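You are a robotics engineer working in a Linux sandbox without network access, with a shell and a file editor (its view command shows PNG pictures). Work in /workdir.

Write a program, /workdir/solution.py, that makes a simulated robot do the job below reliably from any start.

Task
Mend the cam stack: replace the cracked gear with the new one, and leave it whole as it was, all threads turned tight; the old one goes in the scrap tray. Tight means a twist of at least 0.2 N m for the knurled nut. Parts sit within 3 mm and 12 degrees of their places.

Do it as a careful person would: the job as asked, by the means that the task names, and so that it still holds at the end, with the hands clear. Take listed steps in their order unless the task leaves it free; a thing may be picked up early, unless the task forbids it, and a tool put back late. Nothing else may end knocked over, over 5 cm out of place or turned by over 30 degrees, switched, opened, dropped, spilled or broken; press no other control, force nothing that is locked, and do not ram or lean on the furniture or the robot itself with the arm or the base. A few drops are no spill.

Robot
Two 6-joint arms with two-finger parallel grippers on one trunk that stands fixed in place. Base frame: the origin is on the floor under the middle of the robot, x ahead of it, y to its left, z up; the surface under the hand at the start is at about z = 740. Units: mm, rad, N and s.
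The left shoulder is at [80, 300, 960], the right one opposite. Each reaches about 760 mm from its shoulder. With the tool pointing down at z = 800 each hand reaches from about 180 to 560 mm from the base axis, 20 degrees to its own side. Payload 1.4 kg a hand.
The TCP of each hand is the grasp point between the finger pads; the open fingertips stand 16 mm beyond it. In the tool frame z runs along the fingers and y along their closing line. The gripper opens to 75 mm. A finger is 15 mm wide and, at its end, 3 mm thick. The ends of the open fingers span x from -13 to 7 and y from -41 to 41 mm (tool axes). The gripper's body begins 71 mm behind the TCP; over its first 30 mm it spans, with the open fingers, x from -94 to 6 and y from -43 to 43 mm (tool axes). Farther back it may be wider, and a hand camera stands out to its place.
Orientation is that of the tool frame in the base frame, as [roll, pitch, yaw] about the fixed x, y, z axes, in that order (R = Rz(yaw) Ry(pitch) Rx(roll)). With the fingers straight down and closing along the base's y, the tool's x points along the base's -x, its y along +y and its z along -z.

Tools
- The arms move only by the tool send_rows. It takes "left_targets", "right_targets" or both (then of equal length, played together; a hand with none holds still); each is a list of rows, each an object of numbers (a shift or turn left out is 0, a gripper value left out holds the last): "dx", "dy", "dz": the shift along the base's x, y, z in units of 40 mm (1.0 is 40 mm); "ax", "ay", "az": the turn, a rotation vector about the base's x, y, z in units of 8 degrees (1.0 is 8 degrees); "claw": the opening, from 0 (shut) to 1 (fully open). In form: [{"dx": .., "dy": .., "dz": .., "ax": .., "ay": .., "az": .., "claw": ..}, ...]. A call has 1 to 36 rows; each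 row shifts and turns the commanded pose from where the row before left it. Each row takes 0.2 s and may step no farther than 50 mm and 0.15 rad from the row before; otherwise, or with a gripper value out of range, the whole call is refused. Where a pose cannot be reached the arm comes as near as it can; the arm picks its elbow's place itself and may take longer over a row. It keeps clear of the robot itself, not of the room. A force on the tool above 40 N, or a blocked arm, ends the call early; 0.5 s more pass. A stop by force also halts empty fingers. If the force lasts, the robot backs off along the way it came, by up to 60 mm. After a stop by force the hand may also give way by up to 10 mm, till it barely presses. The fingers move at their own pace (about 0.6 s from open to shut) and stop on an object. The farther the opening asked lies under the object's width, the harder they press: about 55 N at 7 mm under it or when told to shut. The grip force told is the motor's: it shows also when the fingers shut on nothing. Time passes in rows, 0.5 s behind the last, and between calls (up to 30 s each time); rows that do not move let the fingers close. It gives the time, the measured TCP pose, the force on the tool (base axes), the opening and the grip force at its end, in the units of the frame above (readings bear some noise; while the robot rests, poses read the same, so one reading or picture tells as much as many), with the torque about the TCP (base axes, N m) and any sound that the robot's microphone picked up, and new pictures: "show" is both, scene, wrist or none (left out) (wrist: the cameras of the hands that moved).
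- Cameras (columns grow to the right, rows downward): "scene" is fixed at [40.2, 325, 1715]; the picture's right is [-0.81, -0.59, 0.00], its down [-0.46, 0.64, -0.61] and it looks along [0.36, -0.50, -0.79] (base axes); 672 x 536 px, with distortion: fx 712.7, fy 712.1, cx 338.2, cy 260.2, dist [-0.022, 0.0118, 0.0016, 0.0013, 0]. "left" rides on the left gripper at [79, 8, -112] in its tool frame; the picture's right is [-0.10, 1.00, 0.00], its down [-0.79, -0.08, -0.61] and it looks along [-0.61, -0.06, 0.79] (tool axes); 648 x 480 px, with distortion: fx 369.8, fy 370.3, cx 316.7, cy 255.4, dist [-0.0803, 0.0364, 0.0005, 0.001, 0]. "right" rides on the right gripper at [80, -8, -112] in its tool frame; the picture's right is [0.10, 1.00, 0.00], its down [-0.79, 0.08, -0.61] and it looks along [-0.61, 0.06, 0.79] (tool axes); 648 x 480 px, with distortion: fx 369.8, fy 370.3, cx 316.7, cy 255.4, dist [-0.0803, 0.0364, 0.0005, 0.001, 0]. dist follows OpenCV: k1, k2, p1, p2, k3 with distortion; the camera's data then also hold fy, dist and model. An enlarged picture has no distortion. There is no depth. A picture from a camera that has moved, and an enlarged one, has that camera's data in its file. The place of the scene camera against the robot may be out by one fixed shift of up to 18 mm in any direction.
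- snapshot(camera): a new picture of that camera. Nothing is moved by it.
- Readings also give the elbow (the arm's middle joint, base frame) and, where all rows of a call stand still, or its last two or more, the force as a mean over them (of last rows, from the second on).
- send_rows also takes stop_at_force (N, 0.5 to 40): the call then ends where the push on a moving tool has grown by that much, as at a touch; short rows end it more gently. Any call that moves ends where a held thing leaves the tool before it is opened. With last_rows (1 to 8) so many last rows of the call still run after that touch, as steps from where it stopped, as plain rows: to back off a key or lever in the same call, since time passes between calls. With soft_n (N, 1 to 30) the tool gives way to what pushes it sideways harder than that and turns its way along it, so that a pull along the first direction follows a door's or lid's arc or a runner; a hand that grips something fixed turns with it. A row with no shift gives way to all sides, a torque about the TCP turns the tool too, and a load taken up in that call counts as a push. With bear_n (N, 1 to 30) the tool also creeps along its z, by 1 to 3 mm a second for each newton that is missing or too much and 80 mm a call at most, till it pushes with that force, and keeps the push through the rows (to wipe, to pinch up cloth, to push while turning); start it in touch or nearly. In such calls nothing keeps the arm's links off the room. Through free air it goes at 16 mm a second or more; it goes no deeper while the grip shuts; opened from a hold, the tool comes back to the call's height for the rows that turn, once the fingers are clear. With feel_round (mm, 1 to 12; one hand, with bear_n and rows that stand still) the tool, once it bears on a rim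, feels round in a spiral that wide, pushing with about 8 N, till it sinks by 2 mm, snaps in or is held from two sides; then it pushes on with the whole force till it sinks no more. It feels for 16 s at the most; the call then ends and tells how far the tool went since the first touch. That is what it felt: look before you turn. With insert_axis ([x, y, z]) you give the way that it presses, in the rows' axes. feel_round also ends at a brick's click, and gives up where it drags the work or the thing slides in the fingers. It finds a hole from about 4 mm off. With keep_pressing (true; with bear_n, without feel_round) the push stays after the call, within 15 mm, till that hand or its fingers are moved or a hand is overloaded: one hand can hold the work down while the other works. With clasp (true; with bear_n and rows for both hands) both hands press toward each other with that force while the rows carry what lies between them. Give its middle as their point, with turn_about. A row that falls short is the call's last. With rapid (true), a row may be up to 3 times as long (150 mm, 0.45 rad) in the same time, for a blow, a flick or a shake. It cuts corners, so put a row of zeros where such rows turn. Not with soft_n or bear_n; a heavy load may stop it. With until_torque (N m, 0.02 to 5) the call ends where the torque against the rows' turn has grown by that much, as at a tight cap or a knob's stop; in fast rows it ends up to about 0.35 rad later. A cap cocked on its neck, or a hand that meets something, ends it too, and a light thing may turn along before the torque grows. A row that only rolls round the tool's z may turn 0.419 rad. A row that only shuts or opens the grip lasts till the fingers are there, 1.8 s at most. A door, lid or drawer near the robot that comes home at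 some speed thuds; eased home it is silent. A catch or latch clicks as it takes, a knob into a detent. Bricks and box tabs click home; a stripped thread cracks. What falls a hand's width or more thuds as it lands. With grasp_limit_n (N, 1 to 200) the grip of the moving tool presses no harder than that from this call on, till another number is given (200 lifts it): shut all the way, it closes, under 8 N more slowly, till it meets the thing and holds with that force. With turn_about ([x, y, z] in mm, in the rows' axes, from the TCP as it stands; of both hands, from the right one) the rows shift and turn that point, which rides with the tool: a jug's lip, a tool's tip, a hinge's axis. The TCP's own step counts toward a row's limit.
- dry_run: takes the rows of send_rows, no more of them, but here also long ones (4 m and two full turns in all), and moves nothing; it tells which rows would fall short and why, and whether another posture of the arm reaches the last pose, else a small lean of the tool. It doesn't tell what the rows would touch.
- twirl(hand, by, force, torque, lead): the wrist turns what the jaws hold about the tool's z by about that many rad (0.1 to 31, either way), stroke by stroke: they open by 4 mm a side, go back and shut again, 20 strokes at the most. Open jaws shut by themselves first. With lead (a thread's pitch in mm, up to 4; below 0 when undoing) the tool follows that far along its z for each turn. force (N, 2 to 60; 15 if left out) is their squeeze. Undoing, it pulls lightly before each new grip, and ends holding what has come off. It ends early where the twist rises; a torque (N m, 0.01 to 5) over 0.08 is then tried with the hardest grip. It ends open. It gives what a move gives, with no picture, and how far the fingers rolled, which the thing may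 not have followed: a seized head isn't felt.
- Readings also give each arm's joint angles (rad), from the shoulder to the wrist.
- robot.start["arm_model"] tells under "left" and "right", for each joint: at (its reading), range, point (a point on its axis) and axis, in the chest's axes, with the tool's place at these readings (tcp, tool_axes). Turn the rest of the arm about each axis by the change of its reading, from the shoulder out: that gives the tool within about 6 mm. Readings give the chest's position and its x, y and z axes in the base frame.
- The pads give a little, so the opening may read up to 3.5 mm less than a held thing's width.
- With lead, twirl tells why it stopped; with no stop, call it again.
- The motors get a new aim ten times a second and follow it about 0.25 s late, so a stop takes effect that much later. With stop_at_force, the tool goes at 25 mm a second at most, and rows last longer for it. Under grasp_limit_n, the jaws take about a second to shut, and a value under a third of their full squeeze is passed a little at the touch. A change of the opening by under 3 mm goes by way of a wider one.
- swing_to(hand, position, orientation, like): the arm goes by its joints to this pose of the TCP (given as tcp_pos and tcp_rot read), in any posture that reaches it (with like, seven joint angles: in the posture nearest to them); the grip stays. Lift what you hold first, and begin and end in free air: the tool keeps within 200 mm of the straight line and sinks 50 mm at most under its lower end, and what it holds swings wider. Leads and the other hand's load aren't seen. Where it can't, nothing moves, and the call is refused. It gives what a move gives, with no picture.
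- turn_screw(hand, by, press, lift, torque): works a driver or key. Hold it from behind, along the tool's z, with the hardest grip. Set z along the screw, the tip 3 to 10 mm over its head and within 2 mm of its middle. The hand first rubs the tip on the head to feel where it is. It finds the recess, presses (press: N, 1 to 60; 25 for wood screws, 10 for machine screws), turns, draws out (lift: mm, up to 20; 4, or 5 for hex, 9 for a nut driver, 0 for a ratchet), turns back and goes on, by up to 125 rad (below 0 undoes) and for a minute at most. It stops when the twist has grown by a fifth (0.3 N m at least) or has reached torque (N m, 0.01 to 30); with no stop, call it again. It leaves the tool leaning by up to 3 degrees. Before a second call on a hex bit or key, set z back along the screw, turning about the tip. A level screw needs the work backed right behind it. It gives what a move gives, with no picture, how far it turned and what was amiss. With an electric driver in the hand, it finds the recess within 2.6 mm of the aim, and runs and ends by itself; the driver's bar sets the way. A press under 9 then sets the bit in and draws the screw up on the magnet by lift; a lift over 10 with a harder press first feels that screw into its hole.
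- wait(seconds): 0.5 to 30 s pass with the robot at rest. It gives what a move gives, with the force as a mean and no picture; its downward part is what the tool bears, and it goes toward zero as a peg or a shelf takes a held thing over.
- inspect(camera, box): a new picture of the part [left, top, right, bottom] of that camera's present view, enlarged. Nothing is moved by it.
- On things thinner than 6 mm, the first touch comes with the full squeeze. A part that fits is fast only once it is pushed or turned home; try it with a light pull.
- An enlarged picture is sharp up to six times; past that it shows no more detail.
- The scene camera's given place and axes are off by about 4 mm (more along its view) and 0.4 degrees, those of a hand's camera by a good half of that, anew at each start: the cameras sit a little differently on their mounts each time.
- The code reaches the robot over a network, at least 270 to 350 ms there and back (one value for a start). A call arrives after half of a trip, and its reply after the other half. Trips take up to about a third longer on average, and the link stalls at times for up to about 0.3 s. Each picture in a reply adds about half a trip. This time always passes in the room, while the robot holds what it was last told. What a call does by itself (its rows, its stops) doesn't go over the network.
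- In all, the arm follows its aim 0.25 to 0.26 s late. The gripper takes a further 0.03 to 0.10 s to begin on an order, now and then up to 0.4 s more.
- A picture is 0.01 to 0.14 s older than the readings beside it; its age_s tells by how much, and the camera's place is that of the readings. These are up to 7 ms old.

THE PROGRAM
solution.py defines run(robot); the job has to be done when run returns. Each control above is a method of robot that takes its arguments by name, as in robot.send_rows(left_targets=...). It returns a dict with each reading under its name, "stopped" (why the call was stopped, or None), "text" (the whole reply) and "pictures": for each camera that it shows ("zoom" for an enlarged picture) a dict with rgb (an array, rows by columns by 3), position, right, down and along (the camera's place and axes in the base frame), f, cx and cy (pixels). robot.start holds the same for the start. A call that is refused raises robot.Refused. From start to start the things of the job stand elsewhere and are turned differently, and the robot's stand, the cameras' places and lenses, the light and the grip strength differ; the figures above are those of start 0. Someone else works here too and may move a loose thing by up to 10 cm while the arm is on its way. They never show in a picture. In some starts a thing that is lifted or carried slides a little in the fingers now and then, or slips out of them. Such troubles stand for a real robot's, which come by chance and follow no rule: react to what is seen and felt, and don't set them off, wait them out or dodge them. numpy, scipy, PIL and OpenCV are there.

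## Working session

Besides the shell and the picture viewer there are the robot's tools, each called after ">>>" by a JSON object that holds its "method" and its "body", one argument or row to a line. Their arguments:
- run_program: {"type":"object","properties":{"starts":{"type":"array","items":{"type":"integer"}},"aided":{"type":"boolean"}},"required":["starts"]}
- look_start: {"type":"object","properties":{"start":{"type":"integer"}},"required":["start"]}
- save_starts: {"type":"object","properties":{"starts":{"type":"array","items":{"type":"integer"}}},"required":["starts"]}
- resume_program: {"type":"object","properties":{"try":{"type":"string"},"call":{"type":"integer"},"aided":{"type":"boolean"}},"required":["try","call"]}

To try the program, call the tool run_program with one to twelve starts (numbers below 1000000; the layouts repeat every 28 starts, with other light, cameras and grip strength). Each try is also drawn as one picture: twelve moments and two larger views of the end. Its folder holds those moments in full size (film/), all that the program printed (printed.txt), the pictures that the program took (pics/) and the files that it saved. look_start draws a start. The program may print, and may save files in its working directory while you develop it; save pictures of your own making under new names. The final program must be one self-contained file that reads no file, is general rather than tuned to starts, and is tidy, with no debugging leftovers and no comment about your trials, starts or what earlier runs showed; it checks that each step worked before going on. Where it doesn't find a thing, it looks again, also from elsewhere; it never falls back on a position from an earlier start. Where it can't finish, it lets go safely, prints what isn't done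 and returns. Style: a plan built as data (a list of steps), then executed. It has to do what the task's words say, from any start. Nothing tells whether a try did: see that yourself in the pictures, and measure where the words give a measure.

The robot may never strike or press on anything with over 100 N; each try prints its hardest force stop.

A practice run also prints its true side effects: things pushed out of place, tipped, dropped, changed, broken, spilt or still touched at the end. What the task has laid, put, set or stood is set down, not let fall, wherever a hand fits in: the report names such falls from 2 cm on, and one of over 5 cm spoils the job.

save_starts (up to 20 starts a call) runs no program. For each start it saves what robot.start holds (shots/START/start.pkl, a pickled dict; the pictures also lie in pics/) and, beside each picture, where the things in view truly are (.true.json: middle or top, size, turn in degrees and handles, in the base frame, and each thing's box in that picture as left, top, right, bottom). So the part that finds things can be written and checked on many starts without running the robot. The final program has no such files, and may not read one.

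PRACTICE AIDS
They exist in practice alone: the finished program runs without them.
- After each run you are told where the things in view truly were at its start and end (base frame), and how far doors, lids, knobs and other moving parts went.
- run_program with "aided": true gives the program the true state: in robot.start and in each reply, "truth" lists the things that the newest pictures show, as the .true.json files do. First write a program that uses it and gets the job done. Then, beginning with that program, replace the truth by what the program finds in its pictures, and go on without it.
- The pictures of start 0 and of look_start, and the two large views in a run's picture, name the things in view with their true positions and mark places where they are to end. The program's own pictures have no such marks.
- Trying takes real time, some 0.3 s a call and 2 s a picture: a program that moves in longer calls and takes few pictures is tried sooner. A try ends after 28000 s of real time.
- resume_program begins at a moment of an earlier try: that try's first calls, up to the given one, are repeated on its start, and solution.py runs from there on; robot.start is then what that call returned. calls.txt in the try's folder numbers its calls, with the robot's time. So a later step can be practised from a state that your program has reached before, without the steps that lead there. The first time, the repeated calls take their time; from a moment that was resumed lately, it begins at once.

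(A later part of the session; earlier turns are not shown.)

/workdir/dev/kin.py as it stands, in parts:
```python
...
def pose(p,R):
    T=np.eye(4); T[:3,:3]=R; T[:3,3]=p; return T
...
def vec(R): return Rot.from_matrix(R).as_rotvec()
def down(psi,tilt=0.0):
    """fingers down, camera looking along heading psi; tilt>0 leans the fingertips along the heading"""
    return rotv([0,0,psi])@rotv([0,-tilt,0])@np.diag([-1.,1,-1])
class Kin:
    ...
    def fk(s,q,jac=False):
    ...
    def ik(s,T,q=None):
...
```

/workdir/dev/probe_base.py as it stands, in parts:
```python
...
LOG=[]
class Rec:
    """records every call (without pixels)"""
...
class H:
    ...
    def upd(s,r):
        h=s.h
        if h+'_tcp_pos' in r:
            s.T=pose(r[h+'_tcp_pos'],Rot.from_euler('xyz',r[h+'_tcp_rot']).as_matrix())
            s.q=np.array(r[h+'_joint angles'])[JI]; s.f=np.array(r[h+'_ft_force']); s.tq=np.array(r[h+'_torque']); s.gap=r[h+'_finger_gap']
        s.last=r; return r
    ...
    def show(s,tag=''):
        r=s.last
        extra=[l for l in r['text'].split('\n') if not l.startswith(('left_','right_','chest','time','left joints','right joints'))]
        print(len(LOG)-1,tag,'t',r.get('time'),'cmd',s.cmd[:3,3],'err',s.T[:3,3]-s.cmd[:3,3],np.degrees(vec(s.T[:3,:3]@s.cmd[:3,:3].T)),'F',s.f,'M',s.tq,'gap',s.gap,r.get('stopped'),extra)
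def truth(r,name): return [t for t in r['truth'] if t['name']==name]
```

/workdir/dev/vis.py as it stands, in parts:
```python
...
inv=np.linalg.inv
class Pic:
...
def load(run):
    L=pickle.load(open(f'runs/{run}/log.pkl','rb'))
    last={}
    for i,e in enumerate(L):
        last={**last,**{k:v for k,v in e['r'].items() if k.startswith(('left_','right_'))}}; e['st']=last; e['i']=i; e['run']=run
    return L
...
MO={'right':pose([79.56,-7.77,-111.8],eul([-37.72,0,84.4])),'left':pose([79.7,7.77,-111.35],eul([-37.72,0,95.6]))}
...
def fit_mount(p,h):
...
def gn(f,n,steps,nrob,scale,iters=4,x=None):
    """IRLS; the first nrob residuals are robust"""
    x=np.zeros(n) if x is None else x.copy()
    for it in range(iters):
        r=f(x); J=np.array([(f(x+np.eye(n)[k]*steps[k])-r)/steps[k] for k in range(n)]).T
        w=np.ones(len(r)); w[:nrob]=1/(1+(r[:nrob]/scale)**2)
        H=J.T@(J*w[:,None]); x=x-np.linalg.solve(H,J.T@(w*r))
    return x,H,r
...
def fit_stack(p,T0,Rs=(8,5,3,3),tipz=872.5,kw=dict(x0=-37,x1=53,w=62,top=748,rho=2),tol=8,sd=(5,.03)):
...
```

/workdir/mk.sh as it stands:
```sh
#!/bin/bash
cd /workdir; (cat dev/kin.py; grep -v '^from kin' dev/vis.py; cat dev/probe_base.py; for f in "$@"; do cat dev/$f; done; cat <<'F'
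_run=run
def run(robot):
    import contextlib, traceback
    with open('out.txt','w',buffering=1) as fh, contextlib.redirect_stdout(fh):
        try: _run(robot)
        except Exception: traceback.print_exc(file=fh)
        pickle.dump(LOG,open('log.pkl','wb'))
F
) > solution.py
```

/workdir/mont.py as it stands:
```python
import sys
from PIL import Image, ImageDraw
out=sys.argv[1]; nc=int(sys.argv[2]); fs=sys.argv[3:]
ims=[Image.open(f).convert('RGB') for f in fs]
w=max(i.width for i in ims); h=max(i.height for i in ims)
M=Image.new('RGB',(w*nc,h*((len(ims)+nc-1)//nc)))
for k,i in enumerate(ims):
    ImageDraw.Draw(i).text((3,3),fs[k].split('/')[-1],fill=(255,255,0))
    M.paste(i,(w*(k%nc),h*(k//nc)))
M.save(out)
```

```bash
cd /workdir; cat runs/005_start10/out.txt runs/005_start5/out.txt | cut -c1-520
```

```text
1  t 2.6 cmd [ 384. -130.  930.] err [-1.3 -1.1  2. ] [ 0.09 -0.   -0.03] F [-2.7 -1.4 -0.1] M [-0.01  0.02  0.03] gap 75.2 None []
2  t 5.5 cmd [ 464. -130.  910.] err [1.1 0.5 1. ] [ 0.12 -0.37  0.42] F [-1.2 -0.6 -0.9] M [-0.02 -0.03  0.  ] gap 75.2 None []
   true [  1.38  -2.66 910.63] [ -0.77   0.84 -53.72] 118 True
   true [  1.34  -2.58 910.74] [ -0.76   0.79 -53.75] 122 True
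5  t 8.3 cmd [ 462.66 -127.42  899.26] err [ 0.94 -0.28 -3.46] [-0.21  0.48  0.13] F [1.4 0.8 0.4] M [ 0.01 -0.02  0.02] gap 75.2 None []
   true [  0.33  -2.92 895.11] [ -0.87   0.84 -55.53] 119 True
7  t 10.5 cmd [ 462.33 -124.5   904.15] err [ 1.07 -2.   -3.05] [-0.24  0.56 -0.17] F [ 2.4 -0.4  0.4] M [-0.02 -0.01  0.02] gap 75.2 None []
   true [  0.08  -1.94 900.14] [ -0.07   0.02 -55.35] 123 True
9  t 12.7 cmd [ 462.24 -122.55  904.01] err [ 1.26 -3.25 -2.71] [-0.17  0.63 -0.46] F [-0.1  0.6 -0.7] M [-0.04  0.04 -0.01] gap 75.2 None []
   true [ -0.52  -0.44 900.32] [  0.     0.   -54.96] 119 True
11  t 15.3 cmd [ 462.24 -122.55  881.01] err [ 1.16 -1.45  0.89] [-0.02  0.11 -0.11] F [ 0.6 -0.4  0.9] M [0.   0.   0.02] gap 38.1 None []
   true [  0.04   0.12 881.46] [  0.45  -0.37 -55.  ] 119 True
14 twirl t 101.9 cmd [ 462.24 -122.55  881.01] err [-0.34 -2.55  4.09] [   7.08    2.41 -179.69] F [ 0.5 -0.3 -0.7] M [ 0.01 -0.01 -0.02] gap 75.0 None ['fingers rolled: -3.56', 'strokes: 6']
[{'name': 'knurled nut', 'centre': [464.0, -130.0, 865.0], 'size': [26.0, 26.0, 15.0], 'yaw': 104.0, 'tilt': 0, 'foot_top_z': [858.0, 873.0]}]
16 twirl t 165.5 cmd [ 462.24 -122.55  881.01] err [-0.84 -0.15  4.69] [   7.76    2.67 -179.54] F [ 1.1 -0.7  0.1] M [-0.01  0.02 -0.06] gap 74.4 None ['fingers rolled: -0.384', 'strokes: 3']
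[{'name': 'knurled nut', 'centre': [464.0, -130.0, 865.0], 'size': [26.0, 26.0, 15.0], 'yaw': 125.0, 'tilt': 0, 'foot_top_z': [858.0, 873.0]}]
18 twirl t 229.4 cmd [ 462.24 -122.55  881.01] err [-0.94 -0.35  4.59] [ -6.4   -1.49 179.87] F [0.6 0.5 0. ] M [-0.06  0.04  0.  ] gap 75.0 None ['fingers rolled: -0.122', 'strokes: 3']
[{'name': 'knurled nut', 'centre': [464.0, -130.0, 865.0], 'size': [26.0, 26.0, 15.0], 'yaw': 130.0, 'tilt': 0, 'foot_top_z': [858.0, 873.0]}]
20 twirl t 271.6 cmd [ 462.24 -122.55  881.01] err [-1.64 -1.75  5.29] [   5.86    1.69 -162.59] F [0.5 0.9 1.1] M [ 0.14 -0.06 -0.03] gap 24.6 the arm has no room for the strokes ['fingers rolled: -0.07', 'strokes: 3', 'stopped: the arm has no room for the strokes']
[{'name': 'knurled nut', 'centre': [464.0, -130.0, 865.0], 'size': [26.0, 26.0, 15.0], 'yaw': 132.0, 'tilt': 0, 'foot_top_z': [858.0, 873.0]}]
22  t 274.1 cmd [ 462.24 -122.55  901.01] err [ -3.04  -1.85 -13.81] [   4.51    1.92 -162.13] F [-2.2 -1.6 -7.7] M [ 0.06 -0.22  0.02] gap 24.5 None []
1  t 2.6 cmd [384. -80. 930.] err [-0.2 -1.   1.6] [ 0.09 -0.11  0.09] F [-0.4 -0.3  0.1] M [-0.04  0.04  0.01] gap 74.9 None []
2  t 5.4 cmd [464. -80. 910.] err [-1.5  0.7  2. ] [-0.04 -0.14  0.71] F [-1.8 -0.8 -1.1] M [0.01 0.   0.01] gap 74.9 None []
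   true [ -3.18   6.3  913.67] [  2.52  -3.91 -53.42] 122 True
   true [ -3.2    6.29 913.78] [  2.54  -3.92 -53.4 ] 122 True
5  t 8.2 cmd [467.2  -86.29 896.22] err [-1.   -0.01  3.08] [ 0.06 -0.39  0.33] F [-3.1  0.  -0.9] M [ 0.04 -0.03 -0.01] gap 74.9 None []
   true [  0.38  -1.16 899.56] [  0.13  -0.33 -55.33] 115 True
7  t 10.3 cmd [466.83 -85.13 896.66] err [-0.43  0.03  1.44] [-0.2  -0.4   0.19] F [-1.1 -1.7 -0.3] M [-0.01 -0.04  0.01] gap 74.9 None []
   true [  1.18  -0.9  898.4 ] [ -0.13  -0.09 -55.3 ] 115 True
9  t 12.5 cmd [465.65 -84.24 898.26] err [ 0.05 -0.26 -0.86] [-0.17  0.04 -0.1 ] F [ 1.9  0.1 -0.2] M [-0.02 -0.01  0.01] gap 74.9 None []
   true [  0.59  -0.33 897.74] [ -0.27   0.37 -55.21] 119 True
11  t 14.6 cmd [465.05 -83.9  900.52] err [ 0.25 -0.5  -3.02] [-0.15  0.34  0.02] F [1.9 0.2 0. ] M [ 0.04  0.   -0.02] gap 74.9 None []
12  t 16.6 cmd [465.05 -83.9  877.52] err [-0.05 -0.3   0.68] [-0.02 -0.06  0.  ] F [1.3 0.2 1.1] M [ 0.02  0.   -0.01] gap 38.1 None []
   true [  0.54  -0.3  878.7 ] [  0.17   0.06 -55.11] 119 True
15 twirl t 75.3 cmd [465.05 -83.9  877.52] err [ -1.55  -0.1  -11.62] [ 1.15 -1.19 10.88] F [2.8 2.  0.9] M [-0.05  0.1  -0.1 ] gap 32.7 the arm has no room for the strokes ['fingers rolled: -0.035', 'strokes: 2', 'stopped: the arm has no room for the strokes']
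[{'name': 'knurled nut', 'centre': [464.0, -80.0, 865.0], 'size': [26.0, 26.0, 15.0], 'yaw': -90.0, 'tilt': 0, 'foot_top_z': [857.0, 872.0]}]
17 twirl t 118.8 cmd [465.05 -83.9  877.52] err [ 4.65  0.2  -3.32] [ 5.89 -3.52 81.02] F [6.2 2.8 1.3] M [ 0.03  0.08 -0.09] gap 32.7 the arm has no room for the strokes ['fingers rolled: -0.716', 'strokes: 7', 'stopped: the arm has no room for the strokes']
[{'name': 'knurled nut', 'centre': [464.0, -80.0, 865.0], 'size': [26.0, 26.0, 15.0], 'yaw': -58.0, 'tilt': 0, 'foot_top_z': [857.0, 872.0]}]
19 twirl t 173.2 cmd [465.05 -83.9  877.52] err [ -0.85  -3.6  -34.52] [  8.65  -4.54 142.16] F [-0.9  0.2  0.3] M [ 0.02  0.01 -0.06] gap 74.6 it turns too hard, or the strokes slip, at about 1.33 N m ['fingers rolled: -0.192', 'strokes: 3', 'stopped: it turns too hard, or the strokes slip, at about 1.33 N m']
[{'name': 'knurled nut', 'centre': [464.0, -80.0, 865.0], 'size': [26.0, 26.0, 15.0], 'yaw': -54.0, 'tilt': 0, 'foot_top_z': [857.0, 872.0]}]
21 twirl t 183.3 cmd [465.05 -83.9  877.52] err [ -0.35  -3.8  -34.82] [  8.71  -4.13 142.27] F [-2.1 -1.  -0.9] M [ 0.    0.11 -0.11] gap 47.2 the jaws are shut, and hold nothing ['fingers rolled: 0.0', 'strokes: 0', 'stopped: the jaws are shut, and hold nothing']
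[{'name': 'knurled nut', 'centre': [464.0, -80.0, 865.0], 'size': [26.0, 26.0, 15.0], 'yaw': -54.0, 'tilt': 0, 'foot_top_z': [857.0, 872.0]}]
23 twirl t 254.2 cmd [465.05 -83.9  877.52] err [ -0.05  -3.5  -42.32] [  -8.91    2.01 -155.07] F [ 0.7  0.9 -0.2] M [-0.15  0.14 -0.05] gap 46.7 the grip shut on nothing ['fingers rolled: -0.279', 'strokes: 2', 'stopped: the grip shut on nothing']
[{'name': 'knurled nut', 'centre': [464.0, -80.0, 865.0], 'size': [26.0, 26.0, 15.0], 'yaw': -56.0, 'tilt': 0, 'foot_top_z': [857.0, 872.0]}]
25  t 256.8 cmd [465.05 -83.9  897.52] err [ -1.05  -4.8  -61.62] [  -9.87    1.82 -155.12] F [ 1.5 -0.3 -9.1] M [-0.1   0.11 -0.11] gap 46.0 None []
```

```bash
cd /workdir; cat > dev/cal.py <<'E'
rad=np.radians
class C:
    """calibrated right arm for probing"""
    def __init__(s,robot,state=None):
        s.rb=Rec(robot); s.R=H(s.rb,'right'); s.obs=[]; s.dq=np.zeros(6); s.off=np.zeros(3)
        if state is None:
            s.c=np.array(truth(robot.start,'cracked gear')[0]['centre'])*[1,1,0]
            s.M=fit_mount(Pic(robot.start['pictures']['right']),'right'); s.am={'arm_model':robot.start['arm_model']}
        else:
            s.c,s.M,s.dq,s.off=[np.array(state[k]) for k in('c','M','dq','off')]; s.am=state['am']; s.R.cmd=np.array(state['cmd'])
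        s.K=Kin(s.am,'right'); s.q=s.R.q
    def state(s): print('STATE',len(LOG)-1,dict(c=s.c.tolist(),M=s.M.tolist(),dq=s.dq.tolist(),off=s.off.tolist(),am=s.am,cmd=s.R.cmd.tolist()),file=open('state.txt','a'))
    def true(s,Tr=None):
        q,_=s.K.ik(s.R.T if Tr is None else Tr,s.R.q); T=s.K.fk(q+s.dq); T[:3,3]+=s.off-s.c; return T
    def read(s,T):
        T=T.copy(); T[:3,3]+=s.c-s.off; q,e=s.K.ik(T,s.q)
        if e>.5: print('UNREACHABLE',T[:3,3],e)
        s.q=q; return s.K.fk(q-s.dq)
    def look(s,first=False,keep=True,**kw):
        p=Pic(s.rb.snapshot(camera='right')['pictures']['right']); Tr=p.T@inv(MO['right'])
        if first: kw=dict(Rs=(22,12,8,5,3,3),tol=25)
        T,Hm,n,tip=fit_stack(p,s.true(Tr)@s.M,**kw); Tt=T@inv(s.M)
        print('   true',Tt[:3,3],np.degrees(Rot.from_matrix(Tt[:3,:3]@np.diag([-1.,1,-1])).as_euler('xyz')),n,tip,'model',s.true(Tr)[:3,3])
        if keep and n>70:
            s.obs.append((s.K.ik(Tr,s.R.q)[0],Tt))
            def f(x):
                r=[]
                for q,T in s.obs:
                    F=s.K.fk(q+x); r+=[(F[:3,3]-s.c-T[:3,3])/1.5,vec(F[:3,:3]@T[:3,:3].T)/.005]
                return np.concatenate(r+[x/.03])
            s.dq,_,r=gn(f,6,[1e-4]*6,0,1,x=s.dq); s.off[:]=0; print('   dq',np.degrees(s.dq),abs(r).max())
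        return Tt,Tr
    def rows(s,way):
        """way: list of (true pose or None, claw or None)"""
        out=[]; cur=s.R.cmd
        for T,claw in way:
            if T is None: out.append({} if claw is None else dict(claw=claw)); continue
            T=s.read(T); dp=T[:3,3]-cur[:3,3]; dr=vec(T[:3,:3]@cur[:3,:3].T); cur=T
            row=dict(zip(('dx','dy','dz','ax','ay','az'),[float(x) for x in np.r_[dp/40,np.degrees(dr)/8]]))
            if claw is not None: row['claw']=claw
            out.append(row)
        return out,cur
    def send(s,way,tag='',**kw):
        rows,cur=s.rows(way)
        for i in range(0,len(rows),36):
            r=s.R.upd(s.rb.send_rows(right_targets=rows[i:i+36],**kw))
        s.R.cmd=cur
        s.R.show(tag+' true %s'%s.true()[:3,3])
        if r['stopped'] or 'out of reach' in r['text']: s.R.cmd=s.R.T.copy()
        return r
    def go(s,p,psi,tilt=10,step=25,rstep=7,claw=None,hold=2,**kw):
        a=s.at if hasattr(s,'at') else None
        if a is None:
            T=s.true(s.R.cmd); e=Rot.from_matrix(T[:3,:3]@np.diag([-1.,1,-1])).as_euler('xyz',degrees=True); a=np.r_[T[:3,3],e[2],-e[1]]
            b=np.r_[p,psi,tilt]; n=int(max(1,np.ceil(np.linalg.norm((b-a)[:3])/step),np.ceil(np.linalg.norm((b-a)[3:])/rstep)))
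        b=np.r_[p,psi,tilt]; n=int(max(1,np.ceil(np.linalg.norm((b-a)[:3])/step),np.ceil(np.linalg.norm((b-a)[3:])/rstep)))
        way=[(s.P(a+(b-a)*k/n),claw) for k in range(1,n+1)]+[(None,None)]*hold; s.at=b
        # spread a change of the model over the rows
        return s.send(way,**kw)
    def P(s,a): return pose(a[:3],down(rad(a[3]),rad(a[4])))
E
cat > dev/p3.py <<'E'
def run(robot):
    A=C(robot); rb=A.rb
    A.go([-80,0,930],0,0); A.go([0,0,910],0,10,rstep=4); A.look(first=True)
    for psi in (-60,90,20):
        A.go([0,0,905],psi,10,rstep=3 if psi==-60 else 7); A.look()
    A.go([0,0,900],-60,10); A.look()
    z=877.5; A.go([-2,0,z],-60,10,claw=.48,step=8); A.look(keep=False); A.state()
    for k in range(14):
        def arc(a,b,z0,z1,n): return [(A.P([-2*np.cos(rad(ps)),-2*np.sin(rad(ps)),zz,ps,10]),None) for ps,zz in zip(np.linspace(a,b,n+1)[1:],np.linspace(z0,z1,n+1)[1:])]
        nut=truth(rb.inspect(camera='right',box=[240,140,440,290]),'knurled nut'); print(nut)
        z=877.5+nut[0]['centre'][2]-865
        t0=time.time()
        A.send([(None,0)]+arc(-60,120,z,z+.6,23)+[(None,None)],'turn',grasp_limit_n=25); print('grip',A.R.last['right_grip_force'],time.time()-t0)
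        if z>884 or k==13: break
        t0=time.time()
        A.send([(None,.48)]+arc(120,-60,z,z,9)+[(None,None)],'back',rapid=True); print(time.time()-t0)
    A.state()
E
./mk.sh cal.py p3.py
```

```text
(no output)
```

>>> {"method": "run_program", "body": {
  "starts": [5],
  "aided": true
}}

```text
start 5: the program ran to its end; ended at 34 s after 16 calls; force stops 0; side effects: cs nut is still touched; picture: runs/006_start5/film.png
truly, at the start (base frame, mm): new gear middle [316.0, 49.0, 748.0], turned 124.0 degrees; pattern cam middle [464.0, -80.0, 795.0], turned -90.0 degrees; pattern cam middle [464.0, -81.0, 805.0], turned -90.0 degrees; pattern cam middle [464.0, -80.0, 815.0], turned -90.0 degrees; pattern cam middle [464.0, -80.0, 825.0], turned -90.0 degrees; pattern cam middle [464.0, -80.0, 835.0], turned -90.0 degrees; pattern cam middle [464.0, -81.0, 845.0], turned -90.0 degrees; pressure plate middle [464.0, -80.0, 854.0], turned -90.0 degrees; knurled nut middle [464.0, -80.0, 865.0], turned -90.0 degrees; cracked gear middle [464.0, -80.0, 782.0], turned -90.0 degrees; scrap top [532.0, 90.0, 744.0], turned -116.0 degrees; top end bell middle [449.0, 300.0, 764.0], turned -90.0 degrees; thick washer middle [419.0, 193.0, 744.0], turned -90.0 degrees; thick washer middle [474.0, 193.0, 744.0], turned -90.0 degrees; thumb nut middle [549.0, 300.0, 747.0], turned -90.0 degrees; brush cartridge middle [549.0, 240.0, 750.0], turned -90.0 degrees
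truly, at the end (base frame, mm): new gear middle [316.0, 49.0, 748.0], turned 124.0 degrees; pattern cam middle [464.0, -80.0, 795.0], turned -90.0 degrees; pattern cam middle [464.0, -82.0, 805.0], turned -90.0 degrees; pattern cam middle [464.0, -80.0, 815.0], turned -90.0 degrees; pattern cam middle [464.0, -80.0, 825.0], turned -90.0 degrees; pattern cam middle [464.0, -80.0, 835.0], turned -90.0 degrees; pattern cam middle [464.0, -81.0, 845.0], turned -90.0 degrees; pressure plate middle [464.0, -80.0, 853.0], turned -90.0 degrees; knurled nut middle [464.0, -80.0, 865.0], turned -77.0 degrees; cracked gear middle [464.0, -80.0, 782.0], turned -90.0 degrees; scrap top [532.0, 90.0, 744.0], turned -116.0 degrees; scrap tray middle [532.0, 90.0, 751.0], turned -116.0 degrees; top end bell middle [449.0, 300.0, 764.0], turned -90.0 degrees; thick washer middle [419.0, 193.0, 744.0], turned -90.0 degrees; thick washer middle [474.0, 193.0, 744.0], turned -90.0 degrees; brush cartridge middle [549.0, 185.0, 750.0], turned -90.0 degrees
```

```bash
cd /workdir; cat runs/006_start5/out.txt | cut -c1-330 | sed "s/'size.*'yaw'//; s/'name': 'knurled nut', //"
```

```text
1  true [-81.3  -1.6 931.4] t 2.6 cmd [384. -80. 930.] err [-1.3 -1.6  1.4] [-0.02  0.    0.21] F [-2.5 -1.5 -0.7] M [-0.03  0.03  0.01] gap 74.9 None []
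2  true [ -2.8   0.7 911.4] t 4.7 cmd [464. -80. 910.] err [-2.8  0.7  1.4] [0.09 0.2  0.05] F [ 0.2  0.  -0.5] M [ 0.02  0.04 -0.01] gap 74.9 None []
   true [  1.16   8.88 916.02] [ 0.52 -5.74  0.43] 44 True model [ -3.39   0.71 911.16]
4  true [  0.1   1.6 904. ] t 10.7 cmd [464. -80. 905.] err [ 0.1  1.6 -1. ] [0.22 0.02 0.62] F [ 0.3  1.6 -0.4] M [ 0.06 -0.02  0.01] gap 74.9 None []
   true [  2.64   6.99 905.32] [ -0.59  -7.83 -58.9 ] 37 True model [ -0.48   1.63 903.92]
6  true [  1.7  -1.  904.2] t 17.0 cmd [464. -80. 905.] err [ 1.7 -1.  -0.8] [-0.09 -0.37 -0.31] F [ 1.6 -0.6  0.2] M [-0.01 -0.05 -0.02] gap 74.9 None []
   true [  7.67  -0.6  904.07] [ -2.59 -10.47  90.43] 53 False model [  1.31  -0.72 904.25]
8  true [ -1.5   0.8 906. ] t 20.9 cmd [464. -80. 905.] err [-1.5  0.8  1. ] [0.07 0.06 0.62] F [ 0.1 -0.6 -0.6] M [-0.01  0.    0.03] gap 74.9 None []
   true [ -0.4    1.24 907.  ] [  0.02 -10.52  20.68] 8 False model [ -1.86   0.83 906.06]
10  true [ -1.1   0.7 899.9] t 25.2 cmd [464. -80. 900.] err [-1.1  0.7 -0.1] [-0.08  0.32  0.72] F [-0.3 -1.2  0.3] M [0.02 0.   0.02] gap 74.9 None []
   true [ -1.36   9.64 905.44] [  0.57  -9.61 -61.64] 35 True model [ -1.61   0.93 899.68]
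12  true [ -2.9   0.3 879.8] t 27.8 cmd [462.  -80.  877.5] err [-0.9  0.3  2.3] [-0.05  0.27  0.56] F [1.1 1.1 0.4] M [ 0.01 -0.01  0.01] gap 35.9 None []
   true [  4.94  -5.7  867.45] [  0.3   -8.28 -62.61] 25 True model [ -3.48   0.36 879.89]
[{'centre': [464.0, -80.0, 865.0], : -90.0, 'tilt': 0, 'foot_top_z': [857.0, 872.0]}]
15 turn true [-17.1 -20.9 881.1] t 33.6 cmd [465.   -81.73 878.1 ] err [-18.1  -19.17   3.  ] [ -5.6    0.3  -75.62] F [3.5 1.9 2.7] M [0.01 0.   0.03] gap 0.0 stopped in row 17 (right hand): the held thing left the tool; the commanded pose is now the measured one ['stopped in row 17 (right hand): the held thing left the tool; t
grip 0.0 18.57181429862976
Traceback (most recent call last):
  File "solution.py", line 275, in run
    try: _run(robot)
         ~~~~^^^^^^^
  File "solution.py", line 269, in run
    A.send([(None,.48)]+arc(120,-60,z,z,9)+[(None,None)],'back',rapid=True); print(time.time()-t0)
    ~~~~~~^^^^^^^^^^^^^^^^^^^^^^^^^^^^^^^^^^^^^^^^^^^^^^^^^^^^^^^^^^^^^^^^^
  File "solution.py", line 239, in send
    r=s.R.upd(s.rb.send_rows(right_targets=rows[i:i+36],**kw))
              ~~~~~~~~~~~~~~^^^^^^^^^^^^^^^^^^^^^^^^^^^^^^^^^
  File "solution.py", line 165, in f
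    r=getattr(s.r,name)(**kw); s._log(name,kw,r); return r
Refused: row 2 steps farther than a row can; nothing moved
```

```bash
cd /workdir/runs/006_start5; python3 ../../mont.py ../../tmp/m.png 3 i0003_right.png i0005_right.png i0007_right.png i0009_right.png i0013_right.png i0014_zoom.png; python3 -c "
import pickle,numpy as np
L=pickle.load(open('log.pkl','rb')); print(np.diff([e['wall'] for e in L]).round(1))"
```

```text
[ 2.2  1.4  1.8  5.1  2.6  5.5  3.2  3.   2.   3.4  2.6  1.8  1.8  2.2
 18.6]
```

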